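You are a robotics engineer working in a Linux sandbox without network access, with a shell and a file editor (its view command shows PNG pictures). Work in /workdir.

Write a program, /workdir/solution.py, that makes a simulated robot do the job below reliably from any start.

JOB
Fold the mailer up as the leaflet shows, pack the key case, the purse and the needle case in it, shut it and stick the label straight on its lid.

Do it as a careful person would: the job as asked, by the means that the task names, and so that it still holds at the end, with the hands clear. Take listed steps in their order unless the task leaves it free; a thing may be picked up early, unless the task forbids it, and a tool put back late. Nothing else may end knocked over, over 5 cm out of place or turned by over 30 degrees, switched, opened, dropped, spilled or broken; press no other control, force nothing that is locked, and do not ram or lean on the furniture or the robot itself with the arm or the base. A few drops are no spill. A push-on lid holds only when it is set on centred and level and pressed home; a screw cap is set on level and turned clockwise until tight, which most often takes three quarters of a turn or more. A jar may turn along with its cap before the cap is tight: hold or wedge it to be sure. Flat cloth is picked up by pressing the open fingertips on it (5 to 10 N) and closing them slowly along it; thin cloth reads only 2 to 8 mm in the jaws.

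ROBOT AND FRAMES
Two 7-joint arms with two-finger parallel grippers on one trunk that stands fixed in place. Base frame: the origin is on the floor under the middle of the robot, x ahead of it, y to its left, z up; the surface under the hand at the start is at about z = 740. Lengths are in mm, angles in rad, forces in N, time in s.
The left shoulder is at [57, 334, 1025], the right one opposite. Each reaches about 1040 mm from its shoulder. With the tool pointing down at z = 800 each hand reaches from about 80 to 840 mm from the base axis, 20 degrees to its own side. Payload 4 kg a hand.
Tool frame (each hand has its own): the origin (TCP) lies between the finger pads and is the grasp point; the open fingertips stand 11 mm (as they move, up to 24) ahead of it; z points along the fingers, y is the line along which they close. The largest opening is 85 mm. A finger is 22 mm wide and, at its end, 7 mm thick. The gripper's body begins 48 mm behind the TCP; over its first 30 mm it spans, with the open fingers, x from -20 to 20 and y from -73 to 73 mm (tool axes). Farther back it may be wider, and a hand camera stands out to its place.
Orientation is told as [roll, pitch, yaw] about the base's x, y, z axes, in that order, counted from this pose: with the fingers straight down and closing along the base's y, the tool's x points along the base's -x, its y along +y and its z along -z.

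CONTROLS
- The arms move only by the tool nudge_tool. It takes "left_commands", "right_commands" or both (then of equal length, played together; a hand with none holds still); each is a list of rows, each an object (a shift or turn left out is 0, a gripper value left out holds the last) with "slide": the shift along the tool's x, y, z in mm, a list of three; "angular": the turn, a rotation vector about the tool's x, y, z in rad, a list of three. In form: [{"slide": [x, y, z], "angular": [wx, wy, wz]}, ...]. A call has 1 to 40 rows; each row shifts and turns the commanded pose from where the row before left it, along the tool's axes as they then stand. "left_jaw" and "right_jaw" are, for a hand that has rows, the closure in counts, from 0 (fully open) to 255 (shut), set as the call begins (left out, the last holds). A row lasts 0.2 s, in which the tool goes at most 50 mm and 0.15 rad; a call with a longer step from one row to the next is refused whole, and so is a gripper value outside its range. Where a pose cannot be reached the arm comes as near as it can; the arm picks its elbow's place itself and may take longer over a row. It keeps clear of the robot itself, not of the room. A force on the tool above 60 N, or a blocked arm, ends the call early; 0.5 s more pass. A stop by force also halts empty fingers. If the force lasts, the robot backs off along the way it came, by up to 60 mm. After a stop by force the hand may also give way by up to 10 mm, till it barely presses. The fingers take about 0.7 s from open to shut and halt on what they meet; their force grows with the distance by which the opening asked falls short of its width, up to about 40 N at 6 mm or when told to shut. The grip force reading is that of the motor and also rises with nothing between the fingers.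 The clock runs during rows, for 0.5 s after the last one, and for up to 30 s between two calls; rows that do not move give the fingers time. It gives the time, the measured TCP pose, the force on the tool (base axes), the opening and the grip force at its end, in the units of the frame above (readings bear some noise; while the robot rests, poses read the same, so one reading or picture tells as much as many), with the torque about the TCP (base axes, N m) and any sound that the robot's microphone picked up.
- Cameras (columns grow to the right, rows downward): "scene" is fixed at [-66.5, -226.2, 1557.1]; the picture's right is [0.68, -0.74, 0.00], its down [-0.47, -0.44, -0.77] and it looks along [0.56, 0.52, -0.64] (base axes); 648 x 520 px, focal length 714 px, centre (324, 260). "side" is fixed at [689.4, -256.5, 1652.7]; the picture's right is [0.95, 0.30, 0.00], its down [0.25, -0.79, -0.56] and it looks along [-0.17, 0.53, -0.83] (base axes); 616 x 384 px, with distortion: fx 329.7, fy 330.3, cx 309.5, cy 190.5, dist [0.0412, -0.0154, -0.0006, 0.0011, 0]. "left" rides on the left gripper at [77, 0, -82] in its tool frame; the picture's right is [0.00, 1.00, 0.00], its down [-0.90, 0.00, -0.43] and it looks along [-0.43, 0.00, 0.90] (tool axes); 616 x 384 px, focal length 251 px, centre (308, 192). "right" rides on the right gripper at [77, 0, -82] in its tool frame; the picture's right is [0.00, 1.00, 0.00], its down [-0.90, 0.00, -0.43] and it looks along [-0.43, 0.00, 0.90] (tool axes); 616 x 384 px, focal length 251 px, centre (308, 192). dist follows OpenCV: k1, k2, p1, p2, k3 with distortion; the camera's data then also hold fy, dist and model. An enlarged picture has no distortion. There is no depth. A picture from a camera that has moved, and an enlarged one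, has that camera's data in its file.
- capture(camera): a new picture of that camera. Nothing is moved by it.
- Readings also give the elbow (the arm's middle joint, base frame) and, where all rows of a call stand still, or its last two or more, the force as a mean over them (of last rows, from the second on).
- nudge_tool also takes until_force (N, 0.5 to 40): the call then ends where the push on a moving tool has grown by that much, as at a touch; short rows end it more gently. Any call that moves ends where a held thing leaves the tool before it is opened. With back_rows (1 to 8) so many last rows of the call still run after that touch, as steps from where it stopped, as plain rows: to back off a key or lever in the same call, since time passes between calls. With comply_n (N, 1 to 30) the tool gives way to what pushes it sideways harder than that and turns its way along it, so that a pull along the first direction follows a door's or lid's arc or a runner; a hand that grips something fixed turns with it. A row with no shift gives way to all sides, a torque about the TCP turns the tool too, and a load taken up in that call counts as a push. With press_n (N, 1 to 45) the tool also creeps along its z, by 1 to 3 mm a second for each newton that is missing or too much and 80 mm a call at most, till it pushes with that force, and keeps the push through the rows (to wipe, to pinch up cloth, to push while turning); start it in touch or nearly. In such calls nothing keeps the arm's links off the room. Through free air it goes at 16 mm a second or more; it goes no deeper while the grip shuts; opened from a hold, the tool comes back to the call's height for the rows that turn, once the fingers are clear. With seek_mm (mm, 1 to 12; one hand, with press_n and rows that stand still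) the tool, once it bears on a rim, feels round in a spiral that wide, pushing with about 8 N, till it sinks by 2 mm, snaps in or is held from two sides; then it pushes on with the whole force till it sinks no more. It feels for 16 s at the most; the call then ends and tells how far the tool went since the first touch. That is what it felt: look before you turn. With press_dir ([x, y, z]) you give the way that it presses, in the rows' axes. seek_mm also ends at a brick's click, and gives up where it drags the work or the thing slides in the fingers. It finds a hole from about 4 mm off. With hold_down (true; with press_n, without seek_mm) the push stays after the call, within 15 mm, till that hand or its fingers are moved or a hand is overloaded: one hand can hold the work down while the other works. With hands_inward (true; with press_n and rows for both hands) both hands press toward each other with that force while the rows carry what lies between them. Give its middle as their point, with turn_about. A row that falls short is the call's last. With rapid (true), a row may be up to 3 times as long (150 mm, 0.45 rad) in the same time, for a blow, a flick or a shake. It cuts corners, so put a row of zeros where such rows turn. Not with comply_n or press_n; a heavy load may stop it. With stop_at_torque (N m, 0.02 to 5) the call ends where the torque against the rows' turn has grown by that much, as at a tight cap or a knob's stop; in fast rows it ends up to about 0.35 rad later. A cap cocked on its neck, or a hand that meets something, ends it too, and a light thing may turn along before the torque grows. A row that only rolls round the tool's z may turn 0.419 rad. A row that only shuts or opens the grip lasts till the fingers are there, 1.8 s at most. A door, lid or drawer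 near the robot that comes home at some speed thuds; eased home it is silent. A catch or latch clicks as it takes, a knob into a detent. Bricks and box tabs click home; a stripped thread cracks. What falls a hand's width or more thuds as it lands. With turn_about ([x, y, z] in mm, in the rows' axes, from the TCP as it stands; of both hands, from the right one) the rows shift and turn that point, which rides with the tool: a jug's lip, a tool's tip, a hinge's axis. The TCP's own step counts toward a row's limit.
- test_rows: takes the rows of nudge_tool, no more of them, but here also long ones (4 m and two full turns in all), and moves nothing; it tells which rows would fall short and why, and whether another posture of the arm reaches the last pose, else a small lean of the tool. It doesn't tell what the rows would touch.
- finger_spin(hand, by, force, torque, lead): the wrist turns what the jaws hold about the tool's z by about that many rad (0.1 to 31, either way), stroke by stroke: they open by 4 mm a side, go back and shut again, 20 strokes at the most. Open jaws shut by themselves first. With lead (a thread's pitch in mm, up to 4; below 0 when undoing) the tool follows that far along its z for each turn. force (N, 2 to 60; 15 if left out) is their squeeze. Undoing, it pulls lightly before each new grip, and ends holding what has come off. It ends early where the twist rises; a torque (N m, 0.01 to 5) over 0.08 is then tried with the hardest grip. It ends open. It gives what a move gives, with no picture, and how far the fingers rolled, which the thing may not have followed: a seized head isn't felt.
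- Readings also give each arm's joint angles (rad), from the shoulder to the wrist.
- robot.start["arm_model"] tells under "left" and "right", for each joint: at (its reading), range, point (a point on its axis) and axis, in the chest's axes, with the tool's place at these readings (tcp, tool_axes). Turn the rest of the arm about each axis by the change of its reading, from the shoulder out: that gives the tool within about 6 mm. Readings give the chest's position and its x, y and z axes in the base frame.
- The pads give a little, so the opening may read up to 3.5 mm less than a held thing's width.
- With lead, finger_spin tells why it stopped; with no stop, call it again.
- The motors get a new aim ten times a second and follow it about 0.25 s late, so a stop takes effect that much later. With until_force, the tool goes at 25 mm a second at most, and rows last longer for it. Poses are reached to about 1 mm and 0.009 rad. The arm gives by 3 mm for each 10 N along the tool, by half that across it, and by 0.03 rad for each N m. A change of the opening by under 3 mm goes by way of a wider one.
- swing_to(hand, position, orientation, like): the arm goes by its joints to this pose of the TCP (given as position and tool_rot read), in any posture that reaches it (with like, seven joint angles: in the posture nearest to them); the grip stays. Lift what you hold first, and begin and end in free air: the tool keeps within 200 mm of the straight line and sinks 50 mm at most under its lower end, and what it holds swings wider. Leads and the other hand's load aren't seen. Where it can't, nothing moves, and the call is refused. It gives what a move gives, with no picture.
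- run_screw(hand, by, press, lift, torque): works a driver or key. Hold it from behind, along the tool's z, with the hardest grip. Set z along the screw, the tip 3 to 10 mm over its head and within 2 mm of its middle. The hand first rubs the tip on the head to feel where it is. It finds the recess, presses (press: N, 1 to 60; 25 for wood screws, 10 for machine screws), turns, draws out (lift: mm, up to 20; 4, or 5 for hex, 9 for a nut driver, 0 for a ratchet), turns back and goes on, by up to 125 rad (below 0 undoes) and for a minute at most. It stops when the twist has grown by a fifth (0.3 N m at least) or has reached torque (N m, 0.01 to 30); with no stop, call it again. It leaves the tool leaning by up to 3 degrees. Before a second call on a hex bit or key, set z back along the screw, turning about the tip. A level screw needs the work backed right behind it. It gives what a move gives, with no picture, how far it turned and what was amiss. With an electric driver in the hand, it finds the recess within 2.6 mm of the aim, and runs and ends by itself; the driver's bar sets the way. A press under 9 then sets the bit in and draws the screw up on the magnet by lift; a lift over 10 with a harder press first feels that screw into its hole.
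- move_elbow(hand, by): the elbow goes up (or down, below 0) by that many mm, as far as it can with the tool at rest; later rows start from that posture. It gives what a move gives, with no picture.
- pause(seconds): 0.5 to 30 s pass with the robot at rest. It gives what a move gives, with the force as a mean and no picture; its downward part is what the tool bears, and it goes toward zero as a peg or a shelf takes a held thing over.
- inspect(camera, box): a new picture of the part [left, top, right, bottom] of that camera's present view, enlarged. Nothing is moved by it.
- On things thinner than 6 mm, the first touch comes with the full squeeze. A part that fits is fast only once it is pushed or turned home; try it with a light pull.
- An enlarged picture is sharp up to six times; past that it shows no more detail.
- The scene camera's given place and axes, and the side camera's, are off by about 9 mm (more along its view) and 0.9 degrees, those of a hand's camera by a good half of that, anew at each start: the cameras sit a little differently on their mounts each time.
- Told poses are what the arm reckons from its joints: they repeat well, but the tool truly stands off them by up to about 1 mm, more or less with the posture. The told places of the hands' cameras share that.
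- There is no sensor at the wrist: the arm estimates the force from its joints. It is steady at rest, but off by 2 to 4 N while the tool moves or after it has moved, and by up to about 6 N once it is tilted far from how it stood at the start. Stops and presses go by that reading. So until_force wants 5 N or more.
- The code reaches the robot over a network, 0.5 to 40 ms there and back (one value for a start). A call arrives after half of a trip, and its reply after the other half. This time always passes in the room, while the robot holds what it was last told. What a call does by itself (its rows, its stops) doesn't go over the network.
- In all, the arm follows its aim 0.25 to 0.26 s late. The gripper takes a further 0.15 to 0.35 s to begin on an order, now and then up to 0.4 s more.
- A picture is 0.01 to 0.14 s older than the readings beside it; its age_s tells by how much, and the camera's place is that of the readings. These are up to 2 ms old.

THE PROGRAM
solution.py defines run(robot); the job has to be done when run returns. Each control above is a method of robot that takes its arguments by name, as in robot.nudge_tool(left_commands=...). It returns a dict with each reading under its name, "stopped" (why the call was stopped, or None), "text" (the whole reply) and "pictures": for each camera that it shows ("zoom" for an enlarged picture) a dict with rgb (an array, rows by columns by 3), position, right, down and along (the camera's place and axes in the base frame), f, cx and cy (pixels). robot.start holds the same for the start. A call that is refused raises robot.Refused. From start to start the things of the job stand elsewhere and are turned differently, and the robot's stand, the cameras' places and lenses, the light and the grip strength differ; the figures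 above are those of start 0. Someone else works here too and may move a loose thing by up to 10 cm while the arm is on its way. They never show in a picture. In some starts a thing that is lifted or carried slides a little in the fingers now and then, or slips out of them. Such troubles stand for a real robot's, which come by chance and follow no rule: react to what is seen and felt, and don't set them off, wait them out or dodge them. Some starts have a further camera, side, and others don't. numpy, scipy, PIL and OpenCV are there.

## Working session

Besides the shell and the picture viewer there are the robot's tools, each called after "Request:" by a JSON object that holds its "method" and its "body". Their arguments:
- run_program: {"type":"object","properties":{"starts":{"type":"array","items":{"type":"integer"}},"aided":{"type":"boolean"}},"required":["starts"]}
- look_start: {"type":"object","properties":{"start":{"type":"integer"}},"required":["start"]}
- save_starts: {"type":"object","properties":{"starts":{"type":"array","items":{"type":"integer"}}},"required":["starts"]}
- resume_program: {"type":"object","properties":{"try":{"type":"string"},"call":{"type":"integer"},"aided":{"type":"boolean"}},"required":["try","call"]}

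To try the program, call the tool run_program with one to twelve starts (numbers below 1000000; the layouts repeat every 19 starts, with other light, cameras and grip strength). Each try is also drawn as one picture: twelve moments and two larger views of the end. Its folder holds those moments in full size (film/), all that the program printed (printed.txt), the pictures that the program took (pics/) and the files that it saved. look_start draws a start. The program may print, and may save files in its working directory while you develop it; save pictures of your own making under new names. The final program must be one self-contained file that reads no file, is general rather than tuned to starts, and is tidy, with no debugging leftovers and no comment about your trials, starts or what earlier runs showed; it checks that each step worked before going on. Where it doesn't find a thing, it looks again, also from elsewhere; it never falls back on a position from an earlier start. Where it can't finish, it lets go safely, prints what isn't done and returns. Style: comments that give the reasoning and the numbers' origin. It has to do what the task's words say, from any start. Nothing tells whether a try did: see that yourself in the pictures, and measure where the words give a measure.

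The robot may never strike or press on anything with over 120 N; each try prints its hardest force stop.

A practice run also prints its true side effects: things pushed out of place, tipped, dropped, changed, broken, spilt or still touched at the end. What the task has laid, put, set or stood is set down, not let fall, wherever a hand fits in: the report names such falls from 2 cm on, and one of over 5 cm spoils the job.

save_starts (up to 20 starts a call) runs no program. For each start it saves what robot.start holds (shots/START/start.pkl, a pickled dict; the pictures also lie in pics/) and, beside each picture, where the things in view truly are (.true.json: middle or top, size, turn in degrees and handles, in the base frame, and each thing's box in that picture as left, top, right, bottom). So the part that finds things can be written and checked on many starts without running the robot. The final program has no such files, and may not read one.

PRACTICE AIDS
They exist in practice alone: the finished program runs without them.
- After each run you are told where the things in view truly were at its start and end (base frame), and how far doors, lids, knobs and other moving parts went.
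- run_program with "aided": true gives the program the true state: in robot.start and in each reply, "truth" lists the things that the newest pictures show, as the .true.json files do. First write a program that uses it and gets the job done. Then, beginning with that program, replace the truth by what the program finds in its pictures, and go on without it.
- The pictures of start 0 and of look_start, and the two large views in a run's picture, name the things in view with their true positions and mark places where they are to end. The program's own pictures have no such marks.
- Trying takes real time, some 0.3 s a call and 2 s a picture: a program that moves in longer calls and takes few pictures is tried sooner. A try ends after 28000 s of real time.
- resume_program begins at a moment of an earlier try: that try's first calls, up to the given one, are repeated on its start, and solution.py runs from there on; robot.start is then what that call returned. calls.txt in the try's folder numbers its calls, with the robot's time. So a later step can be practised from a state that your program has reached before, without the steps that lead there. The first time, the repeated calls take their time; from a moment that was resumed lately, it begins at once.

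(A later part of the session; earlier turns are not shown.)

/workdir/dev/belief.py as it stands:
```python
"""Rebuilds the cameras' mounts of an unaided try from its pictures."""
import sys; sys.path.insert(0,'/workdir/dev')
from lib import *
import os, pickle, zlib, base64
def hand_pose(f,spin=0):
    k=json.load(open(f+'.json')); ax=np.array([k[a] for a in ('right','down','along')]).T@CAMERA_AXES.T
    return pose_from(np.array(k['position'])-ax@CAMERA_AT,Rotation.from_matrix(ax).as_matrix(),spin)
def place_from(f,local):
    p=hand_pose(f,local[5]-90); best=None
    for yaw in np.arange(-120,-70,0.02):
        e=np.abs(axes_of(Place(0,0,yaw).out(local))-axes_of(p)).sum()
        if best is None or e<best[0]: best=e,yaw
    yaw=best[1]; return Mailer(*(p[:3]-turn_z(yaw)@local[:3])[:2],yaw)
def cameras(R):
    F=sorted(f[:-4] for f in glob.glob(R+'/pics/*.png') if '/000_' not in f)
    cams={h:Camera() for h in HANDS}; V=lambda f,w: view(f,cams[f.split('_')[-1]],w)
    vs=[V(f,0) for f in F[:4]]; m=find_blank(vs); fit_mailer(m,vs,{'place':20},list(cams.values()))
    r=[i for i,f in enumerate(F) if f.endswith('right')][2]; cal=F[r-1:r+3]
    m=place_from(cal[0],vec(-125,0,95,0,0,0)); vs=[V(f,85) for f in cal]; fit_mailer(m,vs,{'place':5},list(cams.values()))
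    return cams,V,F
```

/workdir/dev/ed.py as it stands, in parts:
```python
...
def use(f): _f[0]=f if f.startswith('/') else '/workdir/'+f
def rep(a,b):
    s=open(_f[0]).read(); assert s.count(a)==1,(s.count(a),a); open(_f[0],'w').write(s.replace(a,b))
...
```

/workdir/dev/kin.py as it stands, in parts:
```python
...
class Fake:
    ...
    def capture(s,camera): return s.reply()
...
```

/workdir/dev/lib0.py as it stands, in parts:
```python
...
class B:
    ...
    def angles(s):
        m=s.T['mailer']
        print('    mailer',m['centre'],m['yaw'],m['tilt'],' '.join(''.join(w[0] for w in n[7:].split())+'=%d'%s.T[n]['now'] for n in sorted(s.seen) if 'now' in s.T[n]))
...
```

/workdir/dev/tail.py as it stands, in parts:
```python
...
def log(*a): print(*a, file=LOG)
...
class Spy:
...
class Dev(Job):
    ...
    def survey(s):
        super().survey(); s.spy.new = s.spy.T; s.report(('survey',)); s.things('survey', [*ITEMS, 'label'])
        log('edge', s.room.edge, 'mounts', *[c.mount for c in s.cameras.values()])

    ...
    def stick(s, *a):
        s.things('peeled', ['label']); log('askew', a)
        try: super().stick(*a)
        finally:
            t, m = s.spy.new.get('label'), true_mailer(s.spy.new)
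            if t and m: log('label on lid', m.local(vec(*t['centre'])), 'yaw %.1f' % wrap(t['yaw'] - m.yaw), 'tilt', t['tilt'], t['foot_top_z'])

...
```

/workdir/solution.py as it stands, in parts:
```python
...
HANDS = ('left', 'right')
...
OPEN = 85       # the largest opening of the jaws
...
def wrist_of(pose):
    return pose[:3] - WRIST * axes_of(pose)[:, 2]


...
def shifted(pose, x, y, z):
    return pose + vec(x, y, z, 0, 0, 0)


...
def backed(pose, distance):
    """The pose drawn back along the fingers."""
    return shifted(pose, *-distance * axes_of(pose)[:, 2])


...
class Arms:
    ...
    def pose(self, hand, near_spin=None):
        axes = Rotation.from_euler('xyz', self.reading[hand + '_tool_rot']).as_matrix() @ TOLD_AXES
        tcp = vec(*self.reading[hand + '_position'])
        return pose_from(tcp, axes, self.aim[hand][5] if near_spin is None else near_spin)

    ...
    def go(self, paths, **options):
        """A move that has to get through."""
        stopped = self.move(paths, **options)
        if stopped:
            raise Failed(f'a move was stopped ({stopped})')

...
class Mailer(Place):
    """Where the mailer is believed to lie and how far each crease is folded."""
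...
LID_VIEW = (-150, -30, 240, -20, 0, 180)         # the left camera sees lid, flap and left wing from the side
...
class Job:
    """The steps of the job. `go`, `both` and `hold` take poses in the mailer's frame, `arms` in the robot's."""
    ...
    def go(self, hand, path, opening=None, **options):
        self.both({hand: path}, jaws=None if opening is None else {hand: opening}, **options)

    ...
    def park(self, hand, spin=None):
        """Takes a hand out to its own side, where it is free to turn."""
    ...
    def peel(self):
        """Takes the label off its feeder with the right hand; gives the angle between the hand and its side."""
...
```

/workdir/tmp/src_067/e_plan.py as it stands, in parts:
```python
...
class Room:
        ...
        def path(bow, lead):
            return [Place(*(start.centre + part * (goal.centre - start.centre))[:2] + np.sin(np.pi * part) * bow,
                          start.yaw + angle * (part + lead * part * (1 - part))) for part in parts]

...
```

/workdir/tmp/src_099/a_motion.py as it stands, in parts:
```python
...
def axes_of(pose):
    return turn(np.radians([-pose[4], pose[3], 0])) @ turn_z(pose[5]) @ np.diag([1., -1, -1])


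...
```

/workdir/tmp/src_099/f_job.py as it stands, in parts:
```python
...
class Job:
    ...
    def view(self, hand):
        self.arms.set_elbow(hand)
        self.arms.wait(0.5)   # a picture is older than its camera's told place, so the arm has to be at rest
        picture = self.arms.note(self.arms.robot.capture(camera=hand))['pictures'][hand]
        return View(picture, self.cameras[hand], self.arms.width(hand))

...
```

View /workdir/runs/099_start142/film.png

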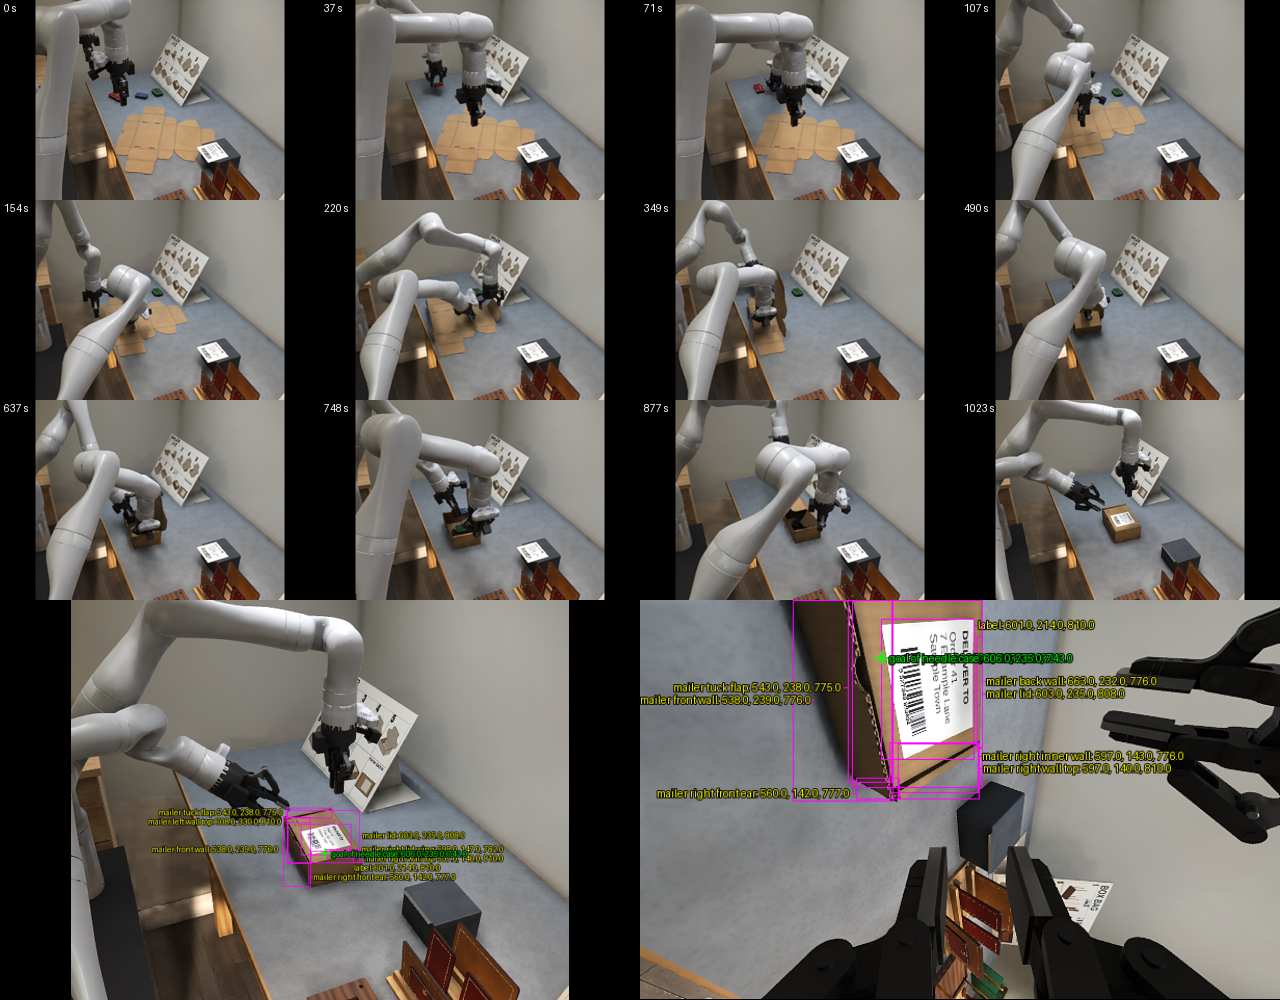

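```bash
cd /workdir; sed -n '/def find_label_again/,$p' src/f_job.py; tail -50 runs/099_start142/calls.txt | awk '{printf "%s %s %s; ", $1,$2,$4}'; echo; tail -42 runs/099_start143/calls.txt | awk '{printf "%s %s %s; ", $1,$2,$4}'; ls runs/099_start142/pics | grep png | tail -5
```

```text
    def find_label_again(self):
        """The left hand looks down on the feeder from beside it, where it can stay while the right one comes near."""
        for attempt in attempts('the label was not found', 4):
            x, y, _ = was = self.label.centre.copy()
            self.arms.go({'left': [(min(x, 730) - 10, y + 120, TABLE + 210 + 40 * attempt, -12, 12, 90)]},
                         jaws={'left': OPEN})
            views = self.views('left')
            found = find_label(views, grid_round(was, 220, 2.0))
            self.label = found or self.label
            if fit_label(self.label, views) > 0.6 and apart(self.label.centre, was) < 30:
                return

    def at_label(self, askew, roll, v=0, z=0):
        return self.label.out(shifted(label_pose(roll, askew), 0, v, z))

    def near_label(self, askew):
        return raised(backed(self.at_label(askew, PITCH), 70), 60)

    def approach_label(self):
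        """Brings the right hand before the label, where both cameras see it; gives the hand's angle to its side."""
        arms = self.arms
        for _ in attempts('the label did not stay where it was seen'):
            arms.go({'right': [(440, -110, TABLE + 240, 0, 0, spin) for spin in (arms.aim['right'][5], 90)]})
            self.find_label_again()
            askew = self.room.label_heading(self.label, self.mailer)
            # With the elbow out the wrist stays bent sideways, so it can't flip as the hand tilts up and down.
            arms.elbow_out['right'] = 50 + (self.label.yaw + askew + 90) / 2
            for up in (30, 0):
                arms.set_elbow('right')
                arms.go({'right': [raised(self.near_label(askew), up)]}, jaws={'right': 28})
            was, views = self.label.centre.copy(), self.views('both')
            if fit_label(self.label, views[:1], loose=3) > 0.5 and apart(self.label.centre, was) < 8:
                fit_label(self.label, views, loose=3)
                return askew

    def peel(self):
        """Takes the label off its feeder with the right hand; gives the angle between the hand and its side."""
        arms = self.arms

        def move(*legs, **options):
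            arms.go({'right': [self.at_label(askew, *leg) for leg in legs]}, **options)
        for _ in attempts('the label would not come off'):
            askew = self.approach_label()
            before = backed(self.at_label(askew, PITCH), 35)
            arms.go({'left': [shifted(arms.aim['left'], 0, 70, 90)], 'right': [before]})
            move([PITCH], speed=40, wait=2)
            idle = arms.force('right')
            move([PITCH], jaws={'right': 0}, wait=5, loaded=True)
            # Bent up by 60 degrees and pulled along itself, the corner peels at 5 to 10 N.
            move(*([roll] for roll in np.linspace(PITCH, 60, 5)), speed=20, spin_rate=25, loaded=True)
            move((60, -5, 9), speed=8, loaded=True)
            move((59, -10, 22), speed=30, loaded=True, wait=1)
            if (idle - arms.force('right'))[2] > 10:   # the feeder, which weighs 20 N, still hangs on it
                move([60], [PITCH], speed=20, spin_rate=25, loaded=True)
                move([PITCH], jaws={'right': 28}, wait=3)
                arms.go({'right': [before, self.near_label(askew)]}, speed=80)
                continue
            move((55, -30, 70), speed=60)
            on_feeder = Place(*self.label.centre[:2], self.label.yaw, self.label.centre[2])
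            if fit_label(on_feeder, self.views('left'), loose=1) < 0.5:
                return askew

    def held_label(self, expected):
        """Where the label hangs in the right hand, as it may have turned about the pinch. Finds the box anew too."""
        pinch = vec(-32, -36, 0)
        for attempt in attempts('the label is not in the hand'):
            self.go('left', [(15 - 30 * attempt, 50, 185 + 25 * attempt, 0, 0, 90)])
            views, fits = self.views('left'), []
            for angle in (0, -10, 10, -20, 20):
                x, y, z = expected.point(pinch - turn_z(angle) @ pinch)
                place = Place(x, y, expected.yaw + angle, z)
                fits.append((fit_label(place, views, slack=3, droop=24), place))
            share, place = max(fits, key=lambda fit: fit[0])
            if share > 0.5:
                fit_shifted(self.mailer, views, {'place': 2})
                return place

    def stick(self, askew):
        """Lays the label on the lid from its far edge on; the left hand tacks it there before the right lets go."""
        m, arms = self.mailer, self.arms

        def lay(roll, slope, up=0):
            """The 61 mm behind the bend slope down so far, with the far edge kept in its place."""
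            return aim.out(shifted(label_pose(roll, askew), 0, 61 * (1 - cosd(slope)), 61 * sind(slope) + up))

        def tap(u, v, up):
            return spot.out((u, v, up, 0, 0, 90))
        arms.elbow_out['right'] = 50
        for _ in attempts('the box did not stay where it was seen'):
            self.go('left', [(-120, 60, 230, 0, 0, 90)], OPEN)
            self.look('left')
            # The leaflet has the label a little right of the middle, clear of the print. The lid is 70 mm high.
            spot = aim = Place(*m.point((20, 0, 0))[:2], m.yaw, TABLE + 72)
            arms.go({'right': [lay(15, 28, 70), lay(0, 28, 22)]}, speed=150, spin_rate=20)   # faster swings the elbow
            # Glue forgives nothing, so the aim is put right by how the label really hangs, just above the lid.
            x, y, z = spot.point((0, 5, 39))   # its middle, if it droops by 24 degrees from where it was pinched
            expected = Place(x, y, spot.yaw, z)
            held = self.held_label(expected)
            if apart(m.point((20, 0, 0)), spot.centre) < 6 and abs(wrap(m.yaw - spot.yaw)) < 3:
                break
            arms.go({'right': [lay(15, 28, 70)]})
        aim = Place(*expected.point(held.local(spot.centre))[:2], 2 * spot.yaw - held.yaw, spot.centre[2])
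        arms.go({'right': [lay(0, 28, 22), lay(12, 40, 4)]}, speed=50, spin_rate=15)
        # The pinched corner stays bent up, which keeps the lower finger off the lid and its link off the front wall.
        arms.go({'right': [lay(*leg) for leg in np.linspace((12, 34), (32, 0), 5)]},
                speed=15, spin_rate=15, loaded=True, wait=1)
        arms.go({'left': [tap(0, 28, 90), tap(0, 28, 4)]}, jaws={'left': 0})
        arms.press('left', 8, hold_down=True)
        loose = lay(36, 0, 2)
        arms.go({'right': [loose]}, jaws={'right': 6}, wait=3, loaded=True)
        arms.go({'right': [backed(loose, 25)]}, speed=25)
        arms.go({'right': [shifted(backed(loose, 120), 0, -150, 60)]})
        arms.go({'left': [tap(0, 28, 20)]})
        # Each ninth of it is pressed down, from the middle out and the bent front last.
        for u, v in ((0, 0), (-31, 31), (31, 31), (31, 0), (-31, 0), (0, -31), (-31, -31), (31, -31)):
            arms.go({'left': [tap(u, v, 12), tap(u, v, 1)]}, speed=100)
            arms.press('left', 10, wait=5)
            arms.go({'left': [tap(u, v, 12)]}, speed=100)
        self.check_label(spot)

    def check_label(self, spot):
        """The box has to show as shut, and the label square to it and wholly on the 174 by 120 mm lid."""
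        m = self.mailer
        for attempt in attempts('the label does not lie straight on the lid'):
            self.go('left', [(-10 - 30 * attempt, -50, 200 + 30 * attempt, 0, -15, 90)], OPEN)
            views, label = self.views('left'), Place(*spot.centre[:2], spot.yaw, TABLE + 71)
            fit_shifted(m, views, {'place': 2})
            seen = fit_label(label, views, slack=1) > 0.6 and quality(m, views) > 0
            if seen and abs(wrap(label.yaw - m.yaw)) < 5 and (np.abs(m.local(label.centre)[:2]) < (41, 14)).all():
                return

    def label_lid(self):
        self.stick(self.peel())
        self.go('left', [(-150, -50, 260, 0, 0, 90)])

    # -------------------------------------------------------------------------------- the whole

    def steps(self):
        return [('find the things', self.survey), ('make room', self.make_room),
                ('fold the front wall', self.front_wall), ('fold the back wall', self.back_wall),
                ('fold the ears', self.ears), ('fold and lock the side walls', self.side_walls),
                ('pack the three things', self.pack_all), ('turn the wings in', self.wings),
                ('shut the lid', self.shut), ('stick the label on', self.label_lid)]

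    def withdraw(self):
        """Sets down what is carried, opens both hands and lifts them clear."""
        arms = self.arms
        if self.carried:
            self.set_down(raised(arms.aim['left'], TABLE - arms.aim['left'][2]))
        for hand in HANDS:
            here = arms.aim[hand] = arms.pose(hand)
            arms.move({hand: [here]}, jaws={hand: min(arms.width(hand) + 20, OPEN)}, wait=3)
            arms.move({hand: [backed(here, 40), at_least(backed(here, 40), TABLE + 200)]}, speed=80)


def run(robot):
    job = Job(robot)
    steps = job.steps()
    for number, (_, step) in enumerate(steps):
        try:
            step()
        except Exception as reason:   # whatever it was, the hands have to be left safe
            print(f'Stopped: {reason}. Not done: ' + '; '.join(name for name, _ in steps[number:]) + '.')
            with contextlib.suppress(Failed, robot.Refused):
                job.withdraw()
            return
    print('The mailer is folded, packed, shut and labelled.')
519 946.0 nudge_tool; 520 947.5 move_elbow; 521 949.0 nudge_tool; 522 952.1 nudge_tool; 523 953.1 pause; 524 953.1 capture; 525 954.3 move_elbow; 526 956.1 nudge_tool; 527 957.4 move_elbow; 528 959.1 nudge_tool; 529 963.1 move_elbow; 530 963.8 nudge_tool; 531 964.8 pause; 532 964.8 capture; 533 967.2 move_elbow; 534 968.2 pause; 535 968.2 capture; 536 970.1 nudge_tool; 537 972.1 nudge_tool; 538 974.2 nudge_tool; 539 977.4 nudge_tool; 540 979.4 nudge_tool; 541 980.8 nudge_tool; 542 982.3 nudge_tool; 543 983.3 pause; 544 983.3 capture; 545 985.8 nudge_tool; 546 987.9 nudge_tool; 547 988.9 pause; 548 988.9 capture; 549 992.8 nudge_tool; 550 995.1 nudge_tool; 551 996.4 nudge_tool; 552 997.4 pause; 553 997.4 capture; 554 1001.0 nudge_tool; 555 1004.4 nudge_tool; 556 1006.4 nudge_tool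; 557 1007.7 nudge_tool; 558 1009.0 nudge_tool; 559 1010.5 nudge_tool; 560 1013.6 nudge_tool; 561 1014.3 nudge_tool; 562 1016.0 nudge_tool; 563 1018.3 nudge_tool; 564 1020.2 nudge_tool; 565 1021.1 nudge_tool; 566 1021.8 nudge_tool; 567 1022.5 nudge_tool; 568 1023.2 nudge_tool; 
535 981.2 capture; 536 985.7 nudge_tool; 537 988.6 nudge_tool; 538 990.7 nudge_tool; 539 991.7 pause; 540 991.8 capture; 541 995.8 nudge_tool; 542 999.7 nudge_tool; 543 1001.8 nudge_tool; 544 1003.1 nudge_tool; 545 1004.9 nudge_tool; 546 1006.5 nudge_tool; 547 1008.2 nudge_tool; 548 1009.1 nudge_tool; 549 1010.2 nudge_tool; 550 1012.0 nudge_tool; 551 1012.7 nudge_tool; 552 1014.0 nudge_tool; 553 1015.7 nudge_tool; 554 1016.4 nudge_tool; 555 1018.0 nudge_tool; 556 1019.7 nudge_tool; 557 1020.4 nudge_tool; 558 1021.5 nudge_tool; 559 1023.2 nudge_tool; 560 1024.0 nudge_tool; 561 1025.5 nudge_tool; 562 1027.2 nudge_tool; 563 1027.9 nudge_tool; 564 1029.2 nudge_tool; 565 1031.0 nudge_tool; 566 1031.7 nudge_tool; 567 1032.8 nudge_tool; 568 1034.5 nudge_tool; 569 1035.2 nudge_tool; 570 1036.8 nudge_tool; 571 1038.5 nudge_tool; 572 1039.2 nudge_tool; 573 1040.6 nudge_tool; 574 1041.6 pause; 575 1041.7 capture; 576 1044.8 nudge_tool; 588_left.png
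591_right.png
601_left.png
605_left.png
610_left.png
```

```bash
cd /workdir; python - <<'E'
import sys; sys.path.insert(0,'/workdir/dev')
from belief import *
for R in sorted(glob.glob('runs/099_*')+glob.glob('runs/095_*')):
    F=sorted(glob.glob(R+'/pics/*right.png')); p=hand_pose(F[-1][:-4],180); z=axes_of(p)[:,2]
    c=[l.split() for l in open(R+'/calls.txt')]
    print(R[-12:],F[-1][-13:],p[:3],'heading %.0f'%np.degrees(np.arctan2(z[1],z[0])))
E
grep -n "def label_heading" -A28 src/e_plan.py; ls runs/099_start142/film; python dev/mont.py tmp/m142.png 2 1 runs/099_start142/film/11_*.png runs/099_start142/pics/591_right.png runs/099_start142/pics/605_left.png runs/099_start142/pics/610_left.png
```

```text
095_start124 591_right.png [598.6  29.8 906. ] heading -2
095_start125 598_right.png [558.5  36.2 906.9] heading 4
095_start126 558_right.png [550.3   8.  908.8] heading 15
095_start127 600_right.png [711.2  24.6 905.5] heading -0
095_start128 581_right.png [509.8 -35.  907.2] heading 16
095_start129 615_right.png [671.6  29.6 907.3] heading 7
095_start130 598_right.png [675.9  17.1 907.6] heading 15
095_start131 548_right.png [508.8  42.3 908.6] heading 30
095_start132 554_right.png [536.2  32.  907.8] heading 15
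095_start133 394_right.png [498.9 193.6 745.4] heading 83
095_start134 603_right.png [629.8  24.1 907.4] heading 14
095_start135 579_right.png [677.7  79.6 907.8] heading 29
099_start136 609_right.png [473.3  15.2 907.9] heading 12
099_start137 591_right.png [661.7  40.2 906. ] heading -11
099_start138 554_right.png [519.5  76.6 906.2] heading -8
099_start139 579_right.png [635.5 -47.5 908.2] heading 8
099_start140 610_right.png [482.7  -2.6 908.6] heading 17
099_start141 590_right.png [573.4  11.2 907.9] heading 41
099_start142 591_right.png [601.7 -24.5 907.6] heading -12
099_start143 579_right.png [598.9  28.7 905.5] heading -2
099_start144 594_right.png [557.8  36.5 906.7] heading 4
099_start145 585_right.png [548.7   4.8 907.7] heading 16
099_start146 590_right.png [714.   26.1 905.1] heading -0
099_start147 634_right.png [509.6 -31.7 906.8] heading 17
152:    def label_heading(self, label, mailer):
153-        """The angle to the label's side at which the level right hand has the most room to take it."""
154-        near = np.minimum(distances(covered(mailer, [rectangle(-100, 100, -65, 65)])), self.others)
155-        fingers, arm = filling(rectangle(-25, 25, -150, 0)), filling(rectangle(-45, 45, -280, -150))
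156-
157-        def cost(askew):
158-            taking = Place(*label.point((-32, -33, 0))[:2], label.yaw + askew)
159-            laying = Place(*mailer.point((-12, -33, 0))[:2], mailer.yaw + askew)
160-            # It comes most easily 15 degrees from the right, and at the lid its wrist has to stay within reach.
161-            return (((taking.yaw + 75) / 40) ** 2 + ((laying.yaw + 75) / 25) ** 2
162-                    + max(0, apart(laying.point((0, -290, 0)), SHOULDER['right']) - 675)
163-                    + crowding(near, taking, fingers) + 0.1 * crowding(self.others, taking, arm))
164-        return min(range(-20, 41, 5), key=cost)
00_0s.png
01_37s.png
02_71s.png
03_107s.png
04_154s.png
05_220s.png
06_349s.png
07_490s.png
08_637s.png
09_748s.png
10_877s.png
11_1023s.png
```

View /workdir/tmp/m142.png

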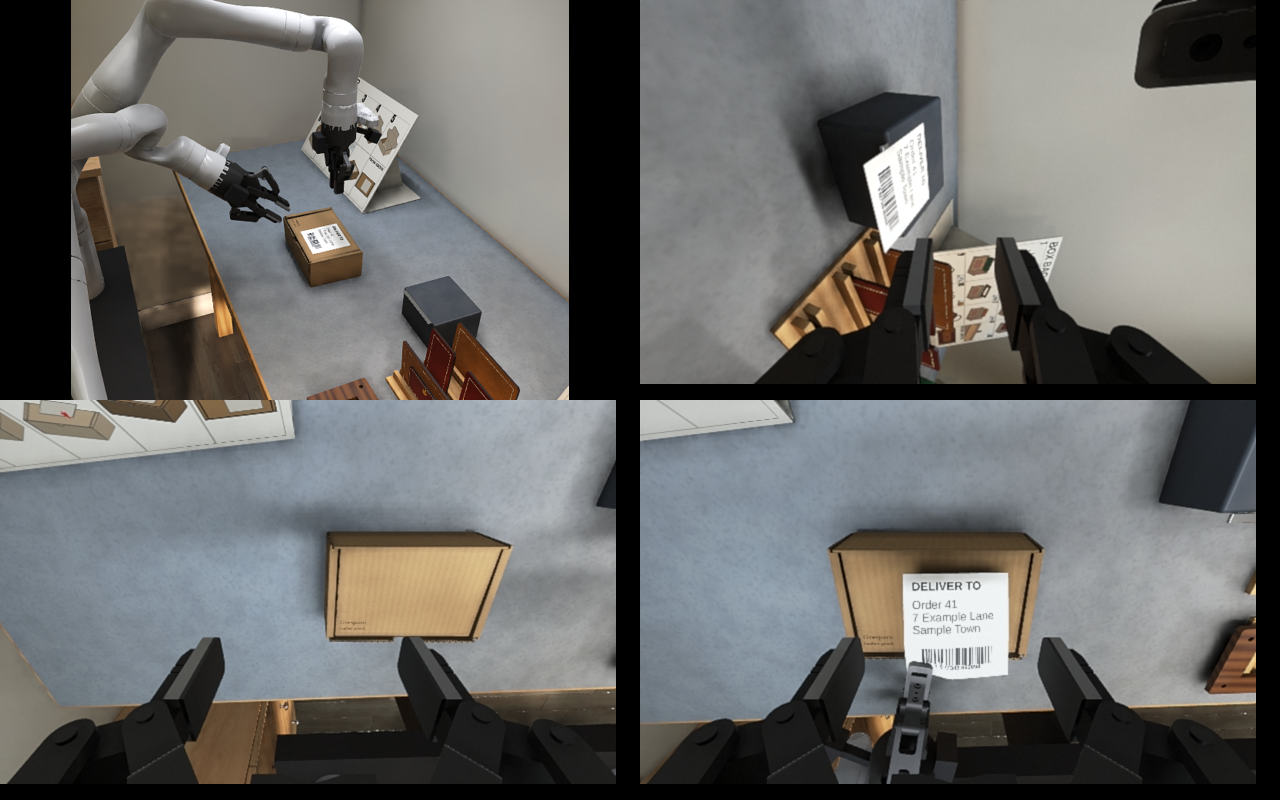

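```bash
cd /workdir; cat > tmp/extra.py <<'E'

def prep(robot):
    spy = Spy(robot); job = Dev(spy); a = job.arms
    job.survey()
    m = job.mailer = Mailer(602, 235, -93)
    m.angles.update(front=86, back=90, lid=90, flap=88)
    for s in HANDS: m.angles.update({s+' outer':90,s+' top':93,s+' inner':87,s+' front ear':90,s+' back ear':90,s+' wing':87})
    job.park('right', 0); job.park('left', 180); job.go('left', [LID_VIEW], OPEN)
    job.look = lambda *a, **k: None; job.check_label = lambda *a: None; a.press = lambda *a, **k: None
    def held(e): job.go('left', [(15, 50, 185, 0, 0, 90)]); return e
    job.held_label = held
    real = a.move
    def move(paths, **o):
        r = real(paths, **o)
        if 'right' in paths or r: log('#%d' % spy.n, list(paths), 'R', a.pose('right'), 'wrist', wrist_of(a.pose('right')), 'elbow', a.reading['right_elbow'], np.round(a.reading['right_joint angles'], 2).tolist(), 'Lelbow', a.reading['left_elbow'], r and r[-70:])
        return r
    a.move = move
    return job
def run(robot):
    try:
        job = prep(robot); askew = job.peel(); log('askew', askew); Job.stick(job, askew)
    except Exception: log(traceback.format_exc())
E
cat src/*.py dev/tail.py tmp/extra.py > solution.py; python -m py_compile solution.py
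```

```text
(no output)
```

Request:
{"method": "run_program", "body": {"starts": [142,123], "aided": true}}

```text
start 142: the program ran to its end; ended at 82 s after 60 calls; force stops 0; side effects: or label is still touched; picture: runs/100_start142/film.png
truly, at the start (base frame, mm): mailer middle [527.0, 213.0, 741.0], turned -120.0 degrees; key case middle [479.0, 590.0, 748.0], turned 115.0 degrees; mailer inside top [530.0, 211.0, 743.0], turned -120.0 degrees; purse middle [714.0, 549.0, 749.0], turned -86.0 degrees; needle case middle [615.0, 547.0, 748.0], turned -40.0 degrees; label middle [695.0, -71.0, 815.0], turned -91.0 degrees; mailer right inner wall middle [422.0, 33.0, 741.0], turned to 0.0 degrees (shut 90.0, open 0.0); mailer right wall top middle [441.0, 65.0, 741.0], turned to 0.0 degrees (shut 90.0, open 0.0); mailer right front ear middle [383.0, 155.0, 741.0], turned to -0.0 degrees (shut 90.0, open 0.0); mailer right outer wall middle [460.0, 98.0, 741.0], turned to 0.0 degrees (shut 90.0, open 0.0); mailer left front ear middle [507.0, 366.0, 741.0], turned to -0.0 degrees (shut 90.0, open 0.0); button tin middle [30.0, 650.0, 1017.0], turned 0.0 degrees; lid middle [30.0, 650.0, 1093.0], turned 0.0 degrees; mailer right back ear middle [547.0, 59.0, 741.0], turned to 0.0 degrees (shut 90.0, open 0.0); mailer front wall middle [444.0, 261.0, 741.0], turned to 0.0 degrees (shut 90.0, open 0.0); mailer left outer wall middle [594.0, 328.0, 741.0], turned to 0.0 degrees (shut 90.0, open 0.0)
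truly, at the end (base frame, mm): mailer middle [527.0, 213.0, 741.0], turned -120.0 degrees; key case middle [479.0, 590.0, 748.0], turned 115.0 degrees; mailer inside top [530.0, 211.0, 743.0], turned -120.0 degrees; purse middle [714.0, 549.0, 749.0], turned -86.0 degrees; needle case middle [615.0, 547.0, 748.0], turned -40.0 degrees; label middle [523.0, 160.0, 862.0], turned -98.0 degrees; mailer back wall middle [610.0, 164.0, 741.0], turned to -0.0 degrees (shut 90.0, open 0.0); mailer left back ear middle [671.0, 271.0, 741.0], turned to 0.0 degrees (shut 90.0, open 0.0); mailer lid middle [691.0, 117.0, 741.0], turned to -0.0 degrees (shut 90.0, open 0.0); mailer left outer wall middle [594.0, 328.0, 741.0], turned to -0.0 degrees (shut 90.0, open 0.0); mailer left lid wing middle [749.0, 214.0, 741.0], turned to 0.0 degrees (shut 90.0, open 0.0); mailer left wall top middle [613.0, 360.0, 741.0], turned to 0.0 degrees (shut 90.0, open 0.0); mailer front wall middle [444.0, 261.0, 741.0], turned to 0.0 degrees (shut 90.0, open 0.0); mailer right back ear middle [547.0, 59.0, 741.0], turned to 0.0 degrees (shut 90.0, open 0.0); mailer right outer wall middle [460.0, 98.0, 741.0], turned to -0.0 degrees (shut 90.0, open 0.0); mailer left inner wall middle [632.0, 392.0, 741.0], turned to 0.0 degrees (shut 90.0, open 0.0)
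truly, parts that move: mailer right inner wall turns from 90 (shut) to 0 (open) degrees: 0 at the start, 0 to 0 on the way, 0 at the end; mailer right wall top turns from 90 (shut) to 0 (open) degrees: 0 at the start, 0 to 0 on the way, 0 at the end; mailer right front ear turns from 90 (shut) to 0 (open) degrees: -0 at the start, -0 to -0 on the way, -0 at the end; mailer right outer wall turns from 90 (shut) to 0 (open) degrees: 0 at the start, 0 to 0 on the way, -0 at the end; mailer left front ear turns from 90 (shut) to 0 (open) degrees: -0 at the start, -0 to -0 on the way, -0 at the end; mailer right back ear turns from 90 (shut) to 0 (open) degrees: 0 at the start, 0 to 0 on the way, 0 at the end; mailer front wall turns from 90 (shut) to 0 (open) degrees: 0 at the start, 0 to 0 on the way, 0 at the end; mailer left outer wall turns from 90 (shut) to 0 (open) degrees: 0 at the start, 0 to 0 on the way, -0 at the end

start 123: the program ran to its end; ended at 102 s after 76 calls; force stops 0; side effects: or label is still touched; picture: runs/100_start123/film.png
truly, at the start (base frame, mm): mailer middle [527.0, 213.0, 741.0], turned -120.0 degrees; key case middle [479.0, 590.0, 748.0], turned 115.0 degrees; mailer inside top [530.0, 211.0, 743.0], turned -120.0 degrees; purse middle [714.0, 549.0, 749.0], turned -86.0 degrees; needle case middle [614.0, 547.0, 748.0], turned -40.0 degrees; label middle [695.0, -71.0, 815.0], turned -91.0 degrees; mailer right inner wall middle [422.0, 33.0, 741.0], turned to 0.0 degrees (shut 90.0, open 0.0); mailer right wall top middle [441.0, 65.0, 741.0], turned to 0.0 degrees (shut 90.0, open 0.0); mailer right outer wall middle [460.0, 98.0, 741.0], turned to 0.0 degrees (shut 90.0, open 0.0); mailer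 right front ear middle [383.0, 155.0, 741.0], turned to -0.0 degrees (shut 90.0, open 0.0); button tin middle [30.0, 650.0, 1017.0], turned 0.0 degrees; lid middle [30.0, 650.0, 1093.0], turned 0.0 degrees; mailer left front ear middle [507.0, 366.0, 741.0], turned to -0.0 degrees (shut 90.0, open 0.0); mailer right back ear middle [547.0, 59.0, 741.0], turned to 0.0 degrees (shut 90.0, open 0.0); mailer front wall middle [444.0, 261.0, 741.0], turned to 0.0 degrees (shut 90.0, open 0.0); mailer right lid wing middle [635.0, 19.0, 741.0], turned to 0.0 degrees (shut 90.0, open 0.0)
truly, at the end (base frame, mm): mailer middle [527.0, 213.0, 741.0], turned -120.0 degrees; key case middle [479.0, 590.0, 748.0], turned 115.0 degrees; mailer inside top [530.0, 211.0, 743.0], turned -120.0 degrees; purse middle [714.0, 549.0, 749.0], turned -86.0 degrees; needle case middle [614.0, 547.0, 748.0], turned -40.0 degrees; label middle [492.0, 59.0, 922.0], turned -101.0 degrees; mailer back wall middle [610.0, 164.0, 741.0], turned to -0.0 degrees (shut 90.0, open 0.0); mailer right back ear middle [547.0, 59.0, 741.0], turned to 0.0 degrees (shut 90.0, open 0.0); mailer left back ear middle [670.0, 271.0, 741.0], turned to 0.0 degrees (shut 90.0, open 0.0); mailer right outer wall middle [460.0, 98.0, 741.0], turned to -0.0 degrees (shut 90.0, open 0.0); mailer lid middle [691.0, 117.0, 741.0], turned to 0.0 degrees (shut 90.0, open 0.0); mailer front wall middle [444.0, 261.0, 741.0], turned to 0.0 degrees (shut 90.0, open 0.0); mailer left outer wall middle [594.0, 328.0, 741.0], turned to -0.0 degrees (shut 90.0, open 0.0); mailer right wall top middle [441.0, 65.0, 741.0], turned to 0.0 degrees (shut 90.0, open 0.0); mailer right lid wing middle [635.0, 19.0, 741.0], turned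 to 0.0 degrees (shut 90.0, open 0.0); mailer left wall top middle [613.0, 360.0, 741.0], turned to 0.0 degrees (shut 90.0, open 0.0)
truly, parts that move: mailer right inner wall turns from 90 (shut) to 0 (open) degrees: 0 at the start, 0 to 0 on the way, 0 at the end; mailer right wall top turns from 90 (shut) to 0 (open) degrees: 0 at the start, 0 to 0 on the way, 0 at the end; mailer right outer wall turns from 90 (shut) to 0 (open) degrees: 0 at the start, 0 to 0 on the way, -0 at the end; mailer right front ear turns from 90 (shut) to 0 (open) degrees: -0 at the start, -0 to -0 on the way, -0 at the end; mailer left front ear turns from 90 (shut) to 0 (open) degrees: -0 at the start, -0 to -0 on the way, -0 at the end; mailer right back ear turns from 90 (shut) to 0 (open) degrees: 0 at the start, 0 to 0 on the way, 0 at the end; mailer front wall turns from 90 (shut) to 0 (open) degrees: 0 at the start, 0 to 0 on the way, 0 at the end; mailer right lid wing turns from 90 (shut) to 0 (open) degrees: 0 at the start, 0 to 0 on the way, 0 at the end
```

```bash
cd /workdir; for s in 142 123; do echo == $s; grep -v "survey\|^edge" runs/100_start$s/log.txt | cut -c1-290; done
```

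```text
== 142
#27 ['right'] R [ 440.6 -110.1  979.5   -0.3   -0.2   90.2] wrist [ 439.  -111.1 1310.5] elbow [314.1, -397.1, 1353.9] [-0.22, 0.69, -1.32, 1.55, 0.67, 1.42, 0.43] Lelbow [307.9, 367.0, 1363.0] None
#30 t39 again label true [695.0, -71.0, 815.0] -91.0 tilt 0 err [ 0.3 -0.8] -1
#33 ['right'] R [600.8 -23.9 938.  -66.6  14.6  81.3] wrist [ 300.5   42.1 1060.8] elbow [357.9, -176.1, 1280.0] [0.5, 0.93, -0.8, 1.85, 1.92, 1.6, -0.82] Lelbow [315.9, 184.0, 1324.9] None
#35 ['right'] R [600.7 -24.1 907.4 -66.7  14.7  81.3] wrist [ 300.2   41.9 1029.6] elbow [399.0, -181.9, 1225.9] [0.43, 1.08, -0.93, 1.86, 2.04, 1.76, -0.82] Lelbow [316.2, 184.0, 1325.1] None
#40 ['left', 'right'] R [632.9 -31.7 833.5 -66.7  14.7  81.3] wrist [332.5  34.5 955.7] elbow [423.0, -175.0, 1171.0] [0.42, 1.23, -0.83, 1.8, 2.17, 1.71, -0.88] Lelbow [305.1, 227.1, 1350.9] None
#41 ['right'] R [664.4 -37.7 821.1 -66.6  14.6  81.3] wrist [364.1  28.3 943.9] elbow [431.1, -187.0, 1162.8] [0.39, 1.25, -0.79, 1.74, 2.22, 1.63, -0.84] Lelbow [305.1, 227.1, 1350.9] None
#42 ['right'] R [664.6 -38.  822.  -66.9  14.7  81.3] wrist [363.8  28.  943.3] elbow [430.0, -185.9, 1163.1] [0.39, 1.25, -0.79, 1.74, 2.22, 1.64, -0.85] Lelbow [305.1, 227.1, 1350.9] None
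#43 ['right'] R [672.3 -38.  830.7 -27.5  11.1  85.8] wrist [ 520.6   23.2 1118.5] elbow [438.0, -269.0, 1200.0] [0.18, 1.16, -1.12, 1.28, 1.55, 1.38, 0.09] Lelbow [305.1, 227.1, 1350.9] None
#44 ['right'] R [667.9 -39.5 838.4 -27.3  11.1  85.7] wrist [ 517.    22.1 1126.5] elbow [435.1, -271.0, 1205.9] [0.18, 1.14, -1.12, 1.29, 1.53, 1.39, 0.09] Lelbow [305.1, 227.1, 1350.9] None
#45 ['right'] R [662.8 -38.7 852.  -28.4  11.   85.5] wrist [ 506.6   21.8 1137.5] elbow [430.1, -273.1, 1217.0] [0.18, 1.11, -1.13, 1.32, 1.53, 1.4, 0.07] Lelbow [305.1, 227.1, 1350.9] None
#46 ['right'] R [641.7 -37.8 899.5 -32.3  11.4  85.3] wrist [ 465.8   24.  1173. ] elbow [410.9, -276.0, 1251.1] [0.18, 1.02, -1.15, 1.41, 1.53, 1.44, -0.01] Lelbow [305.1, 227.1, 1350.9] None
askew -10
#52 ['right'] R [576.2 248.8 862.8 -85.8  19.7  77.2] wrist [253.7 322.7 874. ] elbow [241.9, 49.0, 1028.0] [1.14, 1.57, -0.57, 0.64, 2.13, 1.7, -0.53] Lelbow [353.9, 331.9, 1325.9] None
#54 ['right'] R [583.8 248.4 858.7 -74.   17.4  78.8] wrist [271.1 321.9 938.9] elbow [266.0, 34.9, 1066.9] [1.07, 1.48, -0.7, 0.69, 2.05, 1.65, -0.43] Lelbow [346.1, 262.0, 1326.0] None
#55 ['right'] R [572.8 249.  821.2 -54.8  14.4  81.3] wrist [ 305.4  319.4 1003.2] elbow [288.0, 17.0, 1090.0] [1.01, 1.43, -0.85, 0.66, 1.85, 1.57, -0.24] Lelbow [346.1, 262.0, 1326.0] None
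#57 ['right'] R [573.1 249.  824.  -50.8  14.2  82. ] wrist [ 319.2  319.9 1024.2] elbow [290.9, 15.1, 1095.1] [1.0, 1.41, -0.88, 0.61, 1.8, 1.56, -0.16] Lelbow [361.0, 254.0, 1309.0] None
#58 ['right'] R [554.7 254.4 840.  -50.8  14.1  81.9] wrist [ 300.8  324.9 1040.2] elbow [284.0, 17.0, 1103.9] [1.02, 1.4, -0.91, 0.63, 1.81, 1.6, -0.17] Lelbow [361.0, 254.0, 1309.0] None
  #59 right hand out of reach, approached as far as the arm can: row 3 (row 3: the arm would meet the other arm; short by 18.0 mm and 0.0 rad)
  #60 right hand out of reach, approached as far as the arm can: row 1 (row 1: the arm would meet the other arm; short by 31.0 mm and 0.0 rad)
#60 ['right'] R [517.2 189.1 899.1 -50.8  14.1  81.9] wrist [ 263.5  259.6 1099.6] elbow [317.0, -38.0, 1184.9] [0.87, 1.19, -0.98, 1.08, 1.75, 1.73, -0.37] Lelbow [361.0, 254.0, 1309.0] row 1: the arm would meet the other arm; short by 31.0 mm and 0.0 rad)
Traceback (most recent call last):
  File "solution.py", line 2500, in run
    job = prep(robot); askew = job.peel(); log('askew', askew); Job.stick(job, askew)
                                                                ~~~~~~~~~^^^^^^^^^^^^
  File "solution.py", line 2222, in stick
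    arms.go({'right': [shifted(backed(loose, 120), 0, -150, 60)]})
    ~~~~~~~^^^^^^^^^^^^^^^^^^^^^^^^^^^^^^^^^^^^^^^^^^^^^^^^^^^^^^^
  File "solution.py", line 358, in go
    raise Failed(f'a move was stopped ({stopped})')
<run_path>.Failed: a move was stopped (right hand out of reach, approached as far as the arm can: row 1 (row 1: the arm would meet the other arm; short by 31.0 mm and 0.0 rad))

== 123
#27 ['right'] R [ 440.5 -110.3  980.3   -0.3   -0.2   90.2] wrist [ 438.9 -111.3 1311.3] elbow [317.1, -398.9, 1351.1] [-0.22, 0.7, -1.34, 1.55, 0.69, 1.44, 0.42] Lelbow [309.2, 367.0, 1362.1] None
#30 t39 again label true [695.0, -71.0, 815.0] -91.0 tilt 0 err [ 0.8 -4.2] -1
#33 ['right'] R [601.2 -49.6 937.3 -67.5 -10.8  95.4] wrist [ 297.5  -98.3 1059.5] elbow [384.1, -292.9, 1291.0] [0.14, 0.9, -0.94, 2.22, 2.38, 1.45, -0.93] Lelbow [312.9, 185.1, 1328.2] None
#35 ['right'] R [601.  -48.8 907.4 -67.6 -10.9  95.4] wrist [ 297.1  -97.9 1028.9] elbow [435.9, -311.9, 1212.9] [0.07, 1.12, -1.09, 2.23, 2.48, 1.66, -0.81] Lelbow [312.9, 185.1, 1328.2] None
#40 ['left', 'right'] R [633.  -44.1 834.3 -67.6 -10.8  95.3] wrist [329.  -92.5 955.8] elbow [460.8, -302.0, 1148.8] [0.09, 1.28, -0.95, 2.12, 2.66, 1.63, -0.84] Lelbow [303.0, 227.9, 1353.0] None
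#41 ['right'] R [665.2 -39.3 821.2 -67.5 -10.8  95.4] wrist [361.5 -88.  943.4] elbow [463.9, -309.0, 1142.1] [0.07, 1.3, -0.92, 2.02, 2.7, 1.53, -0.81] Lelbow [303.0, 228.1, 1352.1] None
#42 ['right'] R [665.1 -39.3 821.1 -67.5 -10.8  95.4] wrist [361.4 -88.  943.3] elbow [463.9, -309.0, 1142.1] [0.07, 1.3, -0.92, 2.03, 2.7, 1.53, -0.81] Lelbow [303.0, 228.1, 1352.1] None
#43 ['right'] R [672.1 -39.1 830.2 -27.7  -9.7  91. ] wrist [ 518.8  -92.5 1118.6] elbow [432.8, -381.0, 1214.0] [-0.11, 1.12, -1.2, 1.55, 1.57, 0.99, 0.1] Lelbow [303.0, 228.0, 1352.9] None
#44 ['right'] R [668.4 -38.9 839.6 -28.   -9.6  91.1] wrist [ 513.7  -92.1 1127.4] elbow [428.0, -380.9, 1222.0] [-0.11, 1.1, -1.21, 1.56, 1.57, 1.0, 0.09] Lelbow [303.1, 227.9, 1352.0] None
#45 ['right'] R [663.2 -38.5 852.2 -29.2  -9.7  91.2] wrist [ 502.6  -92.  1136.6] elbow [424.0, -383.0, 1230.1] [-0.12, 1.08, -1.23, 1.59, 1.58, 1.01, 0.06] Lelbow [303.1, 227.9, 1352.0] None
#46 ['right'] R [642.2 -38.1 899.5 -33.1  -9.6  91.5] wrist [ 462.4  -90.1 1172.5] elbow [400.0, -384.9, 1265.9] [-0.13, 0.97, -1.26, 1.68, 1.59, 1.03, -0.02] Lelbow [304.0, 228.1, 1352.0] None
askew 10
#52 ['right'] R [577.7 252.  863.3 -87.5 -10.4  96.9] wrist [249.2 212.9 874.2] elbow [314.7, -1.9, 1094.1] [0.93, 1.41, -0.64, 1.26, 2.41, 1.67, -0.8] Lelbow [356.0, 332.0, 1323.9] None
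#54 ['right'] R [584.7 251.6 859.5 -75.3  -9.7  95.2] wrist [266.3 210.6 940. ] elbow [335.9, -30.0, 1129.0] [0.84, 1.33, -0.76, 1.3, 2.3, 1.54, -0.71] Lelbow [347.8, 266.2, 1325.0] None
#55 ['right'] R [573.5 252.1 822.6 -56.1  -8.6  92.5] wrist [ 299.9  210.  1004.1] elbow [363.0, -64.2, 1145.9] [0.74, 1.29, -0.94, 1.27, 2.08, 1.37, -0.55] Lelbow [347.8, 266.2, 1325.0] None
#57 ['right'] R [573.7 252.1 825.  -52.1  -8.6  92.1] wrist [ 313.5  209.1 1025. ] elbow [368.0, -73.1, 1153.0] [0.71, 1.27, -0.98, 1.25, 2.02, 1.33, -0.49] Lelbow [360.1, 253.0, 1310.0] None
#58 ['right'] R [554.  249.6 840.4 -52.1  -8.7  92.2] wrist [ 293.9  206.  1040.4] elbow [363.9, -74.9, 1164.9] [0.72, 1.24, -1.0, 1.3, 2.0, 1.38, -0.51] Lelbow [360.1, 253.0, 1310.0] None
#59 ['right'] R [479.8  86.3 957.6 -52.1  -8.9  92.3] wrist [ 219.8   41.9 1157.6] elbow [351.2, -204.9, 1302.0] [0.44, 0.87, -1.21, 1.91, 1.8, 1.5, -0.7] Lelbow [360.1, 253.0, 1310.0] None
```

```bash
cd /workdir; python - <<'E'
import sys; sys.path.insert(0,'/workdir/dev')
from ed import *
use('src/f_job.py')
rep("""        arms.go({'right': [backed(loose, 25)]}, speed=25)
        arms.go({'right': [shifted(backed(loose, 120), 0, -150, 60)]})
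""","""        arms.go({'right': [backed(loose, 30)]}, speed=25)
        # It leaves sideways, since its wrist may lie under the left upper arm. Most of the way is enough.
        arms.move({'right': [shifted(backed(loose, 70), 0, -190, 30)]})
""")
E
python - <<'E'
s=open('/workdir/tmp/extra.py').read()
s=s.replace("job.check_label = lambda *a: None;","job.check_label = lambda *a: (job.go('left', [(-10, -50, 200, 0, -15, 90)], OPEN), job.view('left'), spy.capture(camera='scene'));")
s=s.replace("Job.stick(job, askew)","Job.stick(job, askew); job.go('left', [(-150, -50, 260, 0, 0, 90)]); log('DONE')")
open('/workdir/tmp/extra.py','w').write(s)
E
cat src/*.py dev/tail.py tmp/extra.py > solution.py; python -m py_compile solution.py
```

```text
(no output)
```

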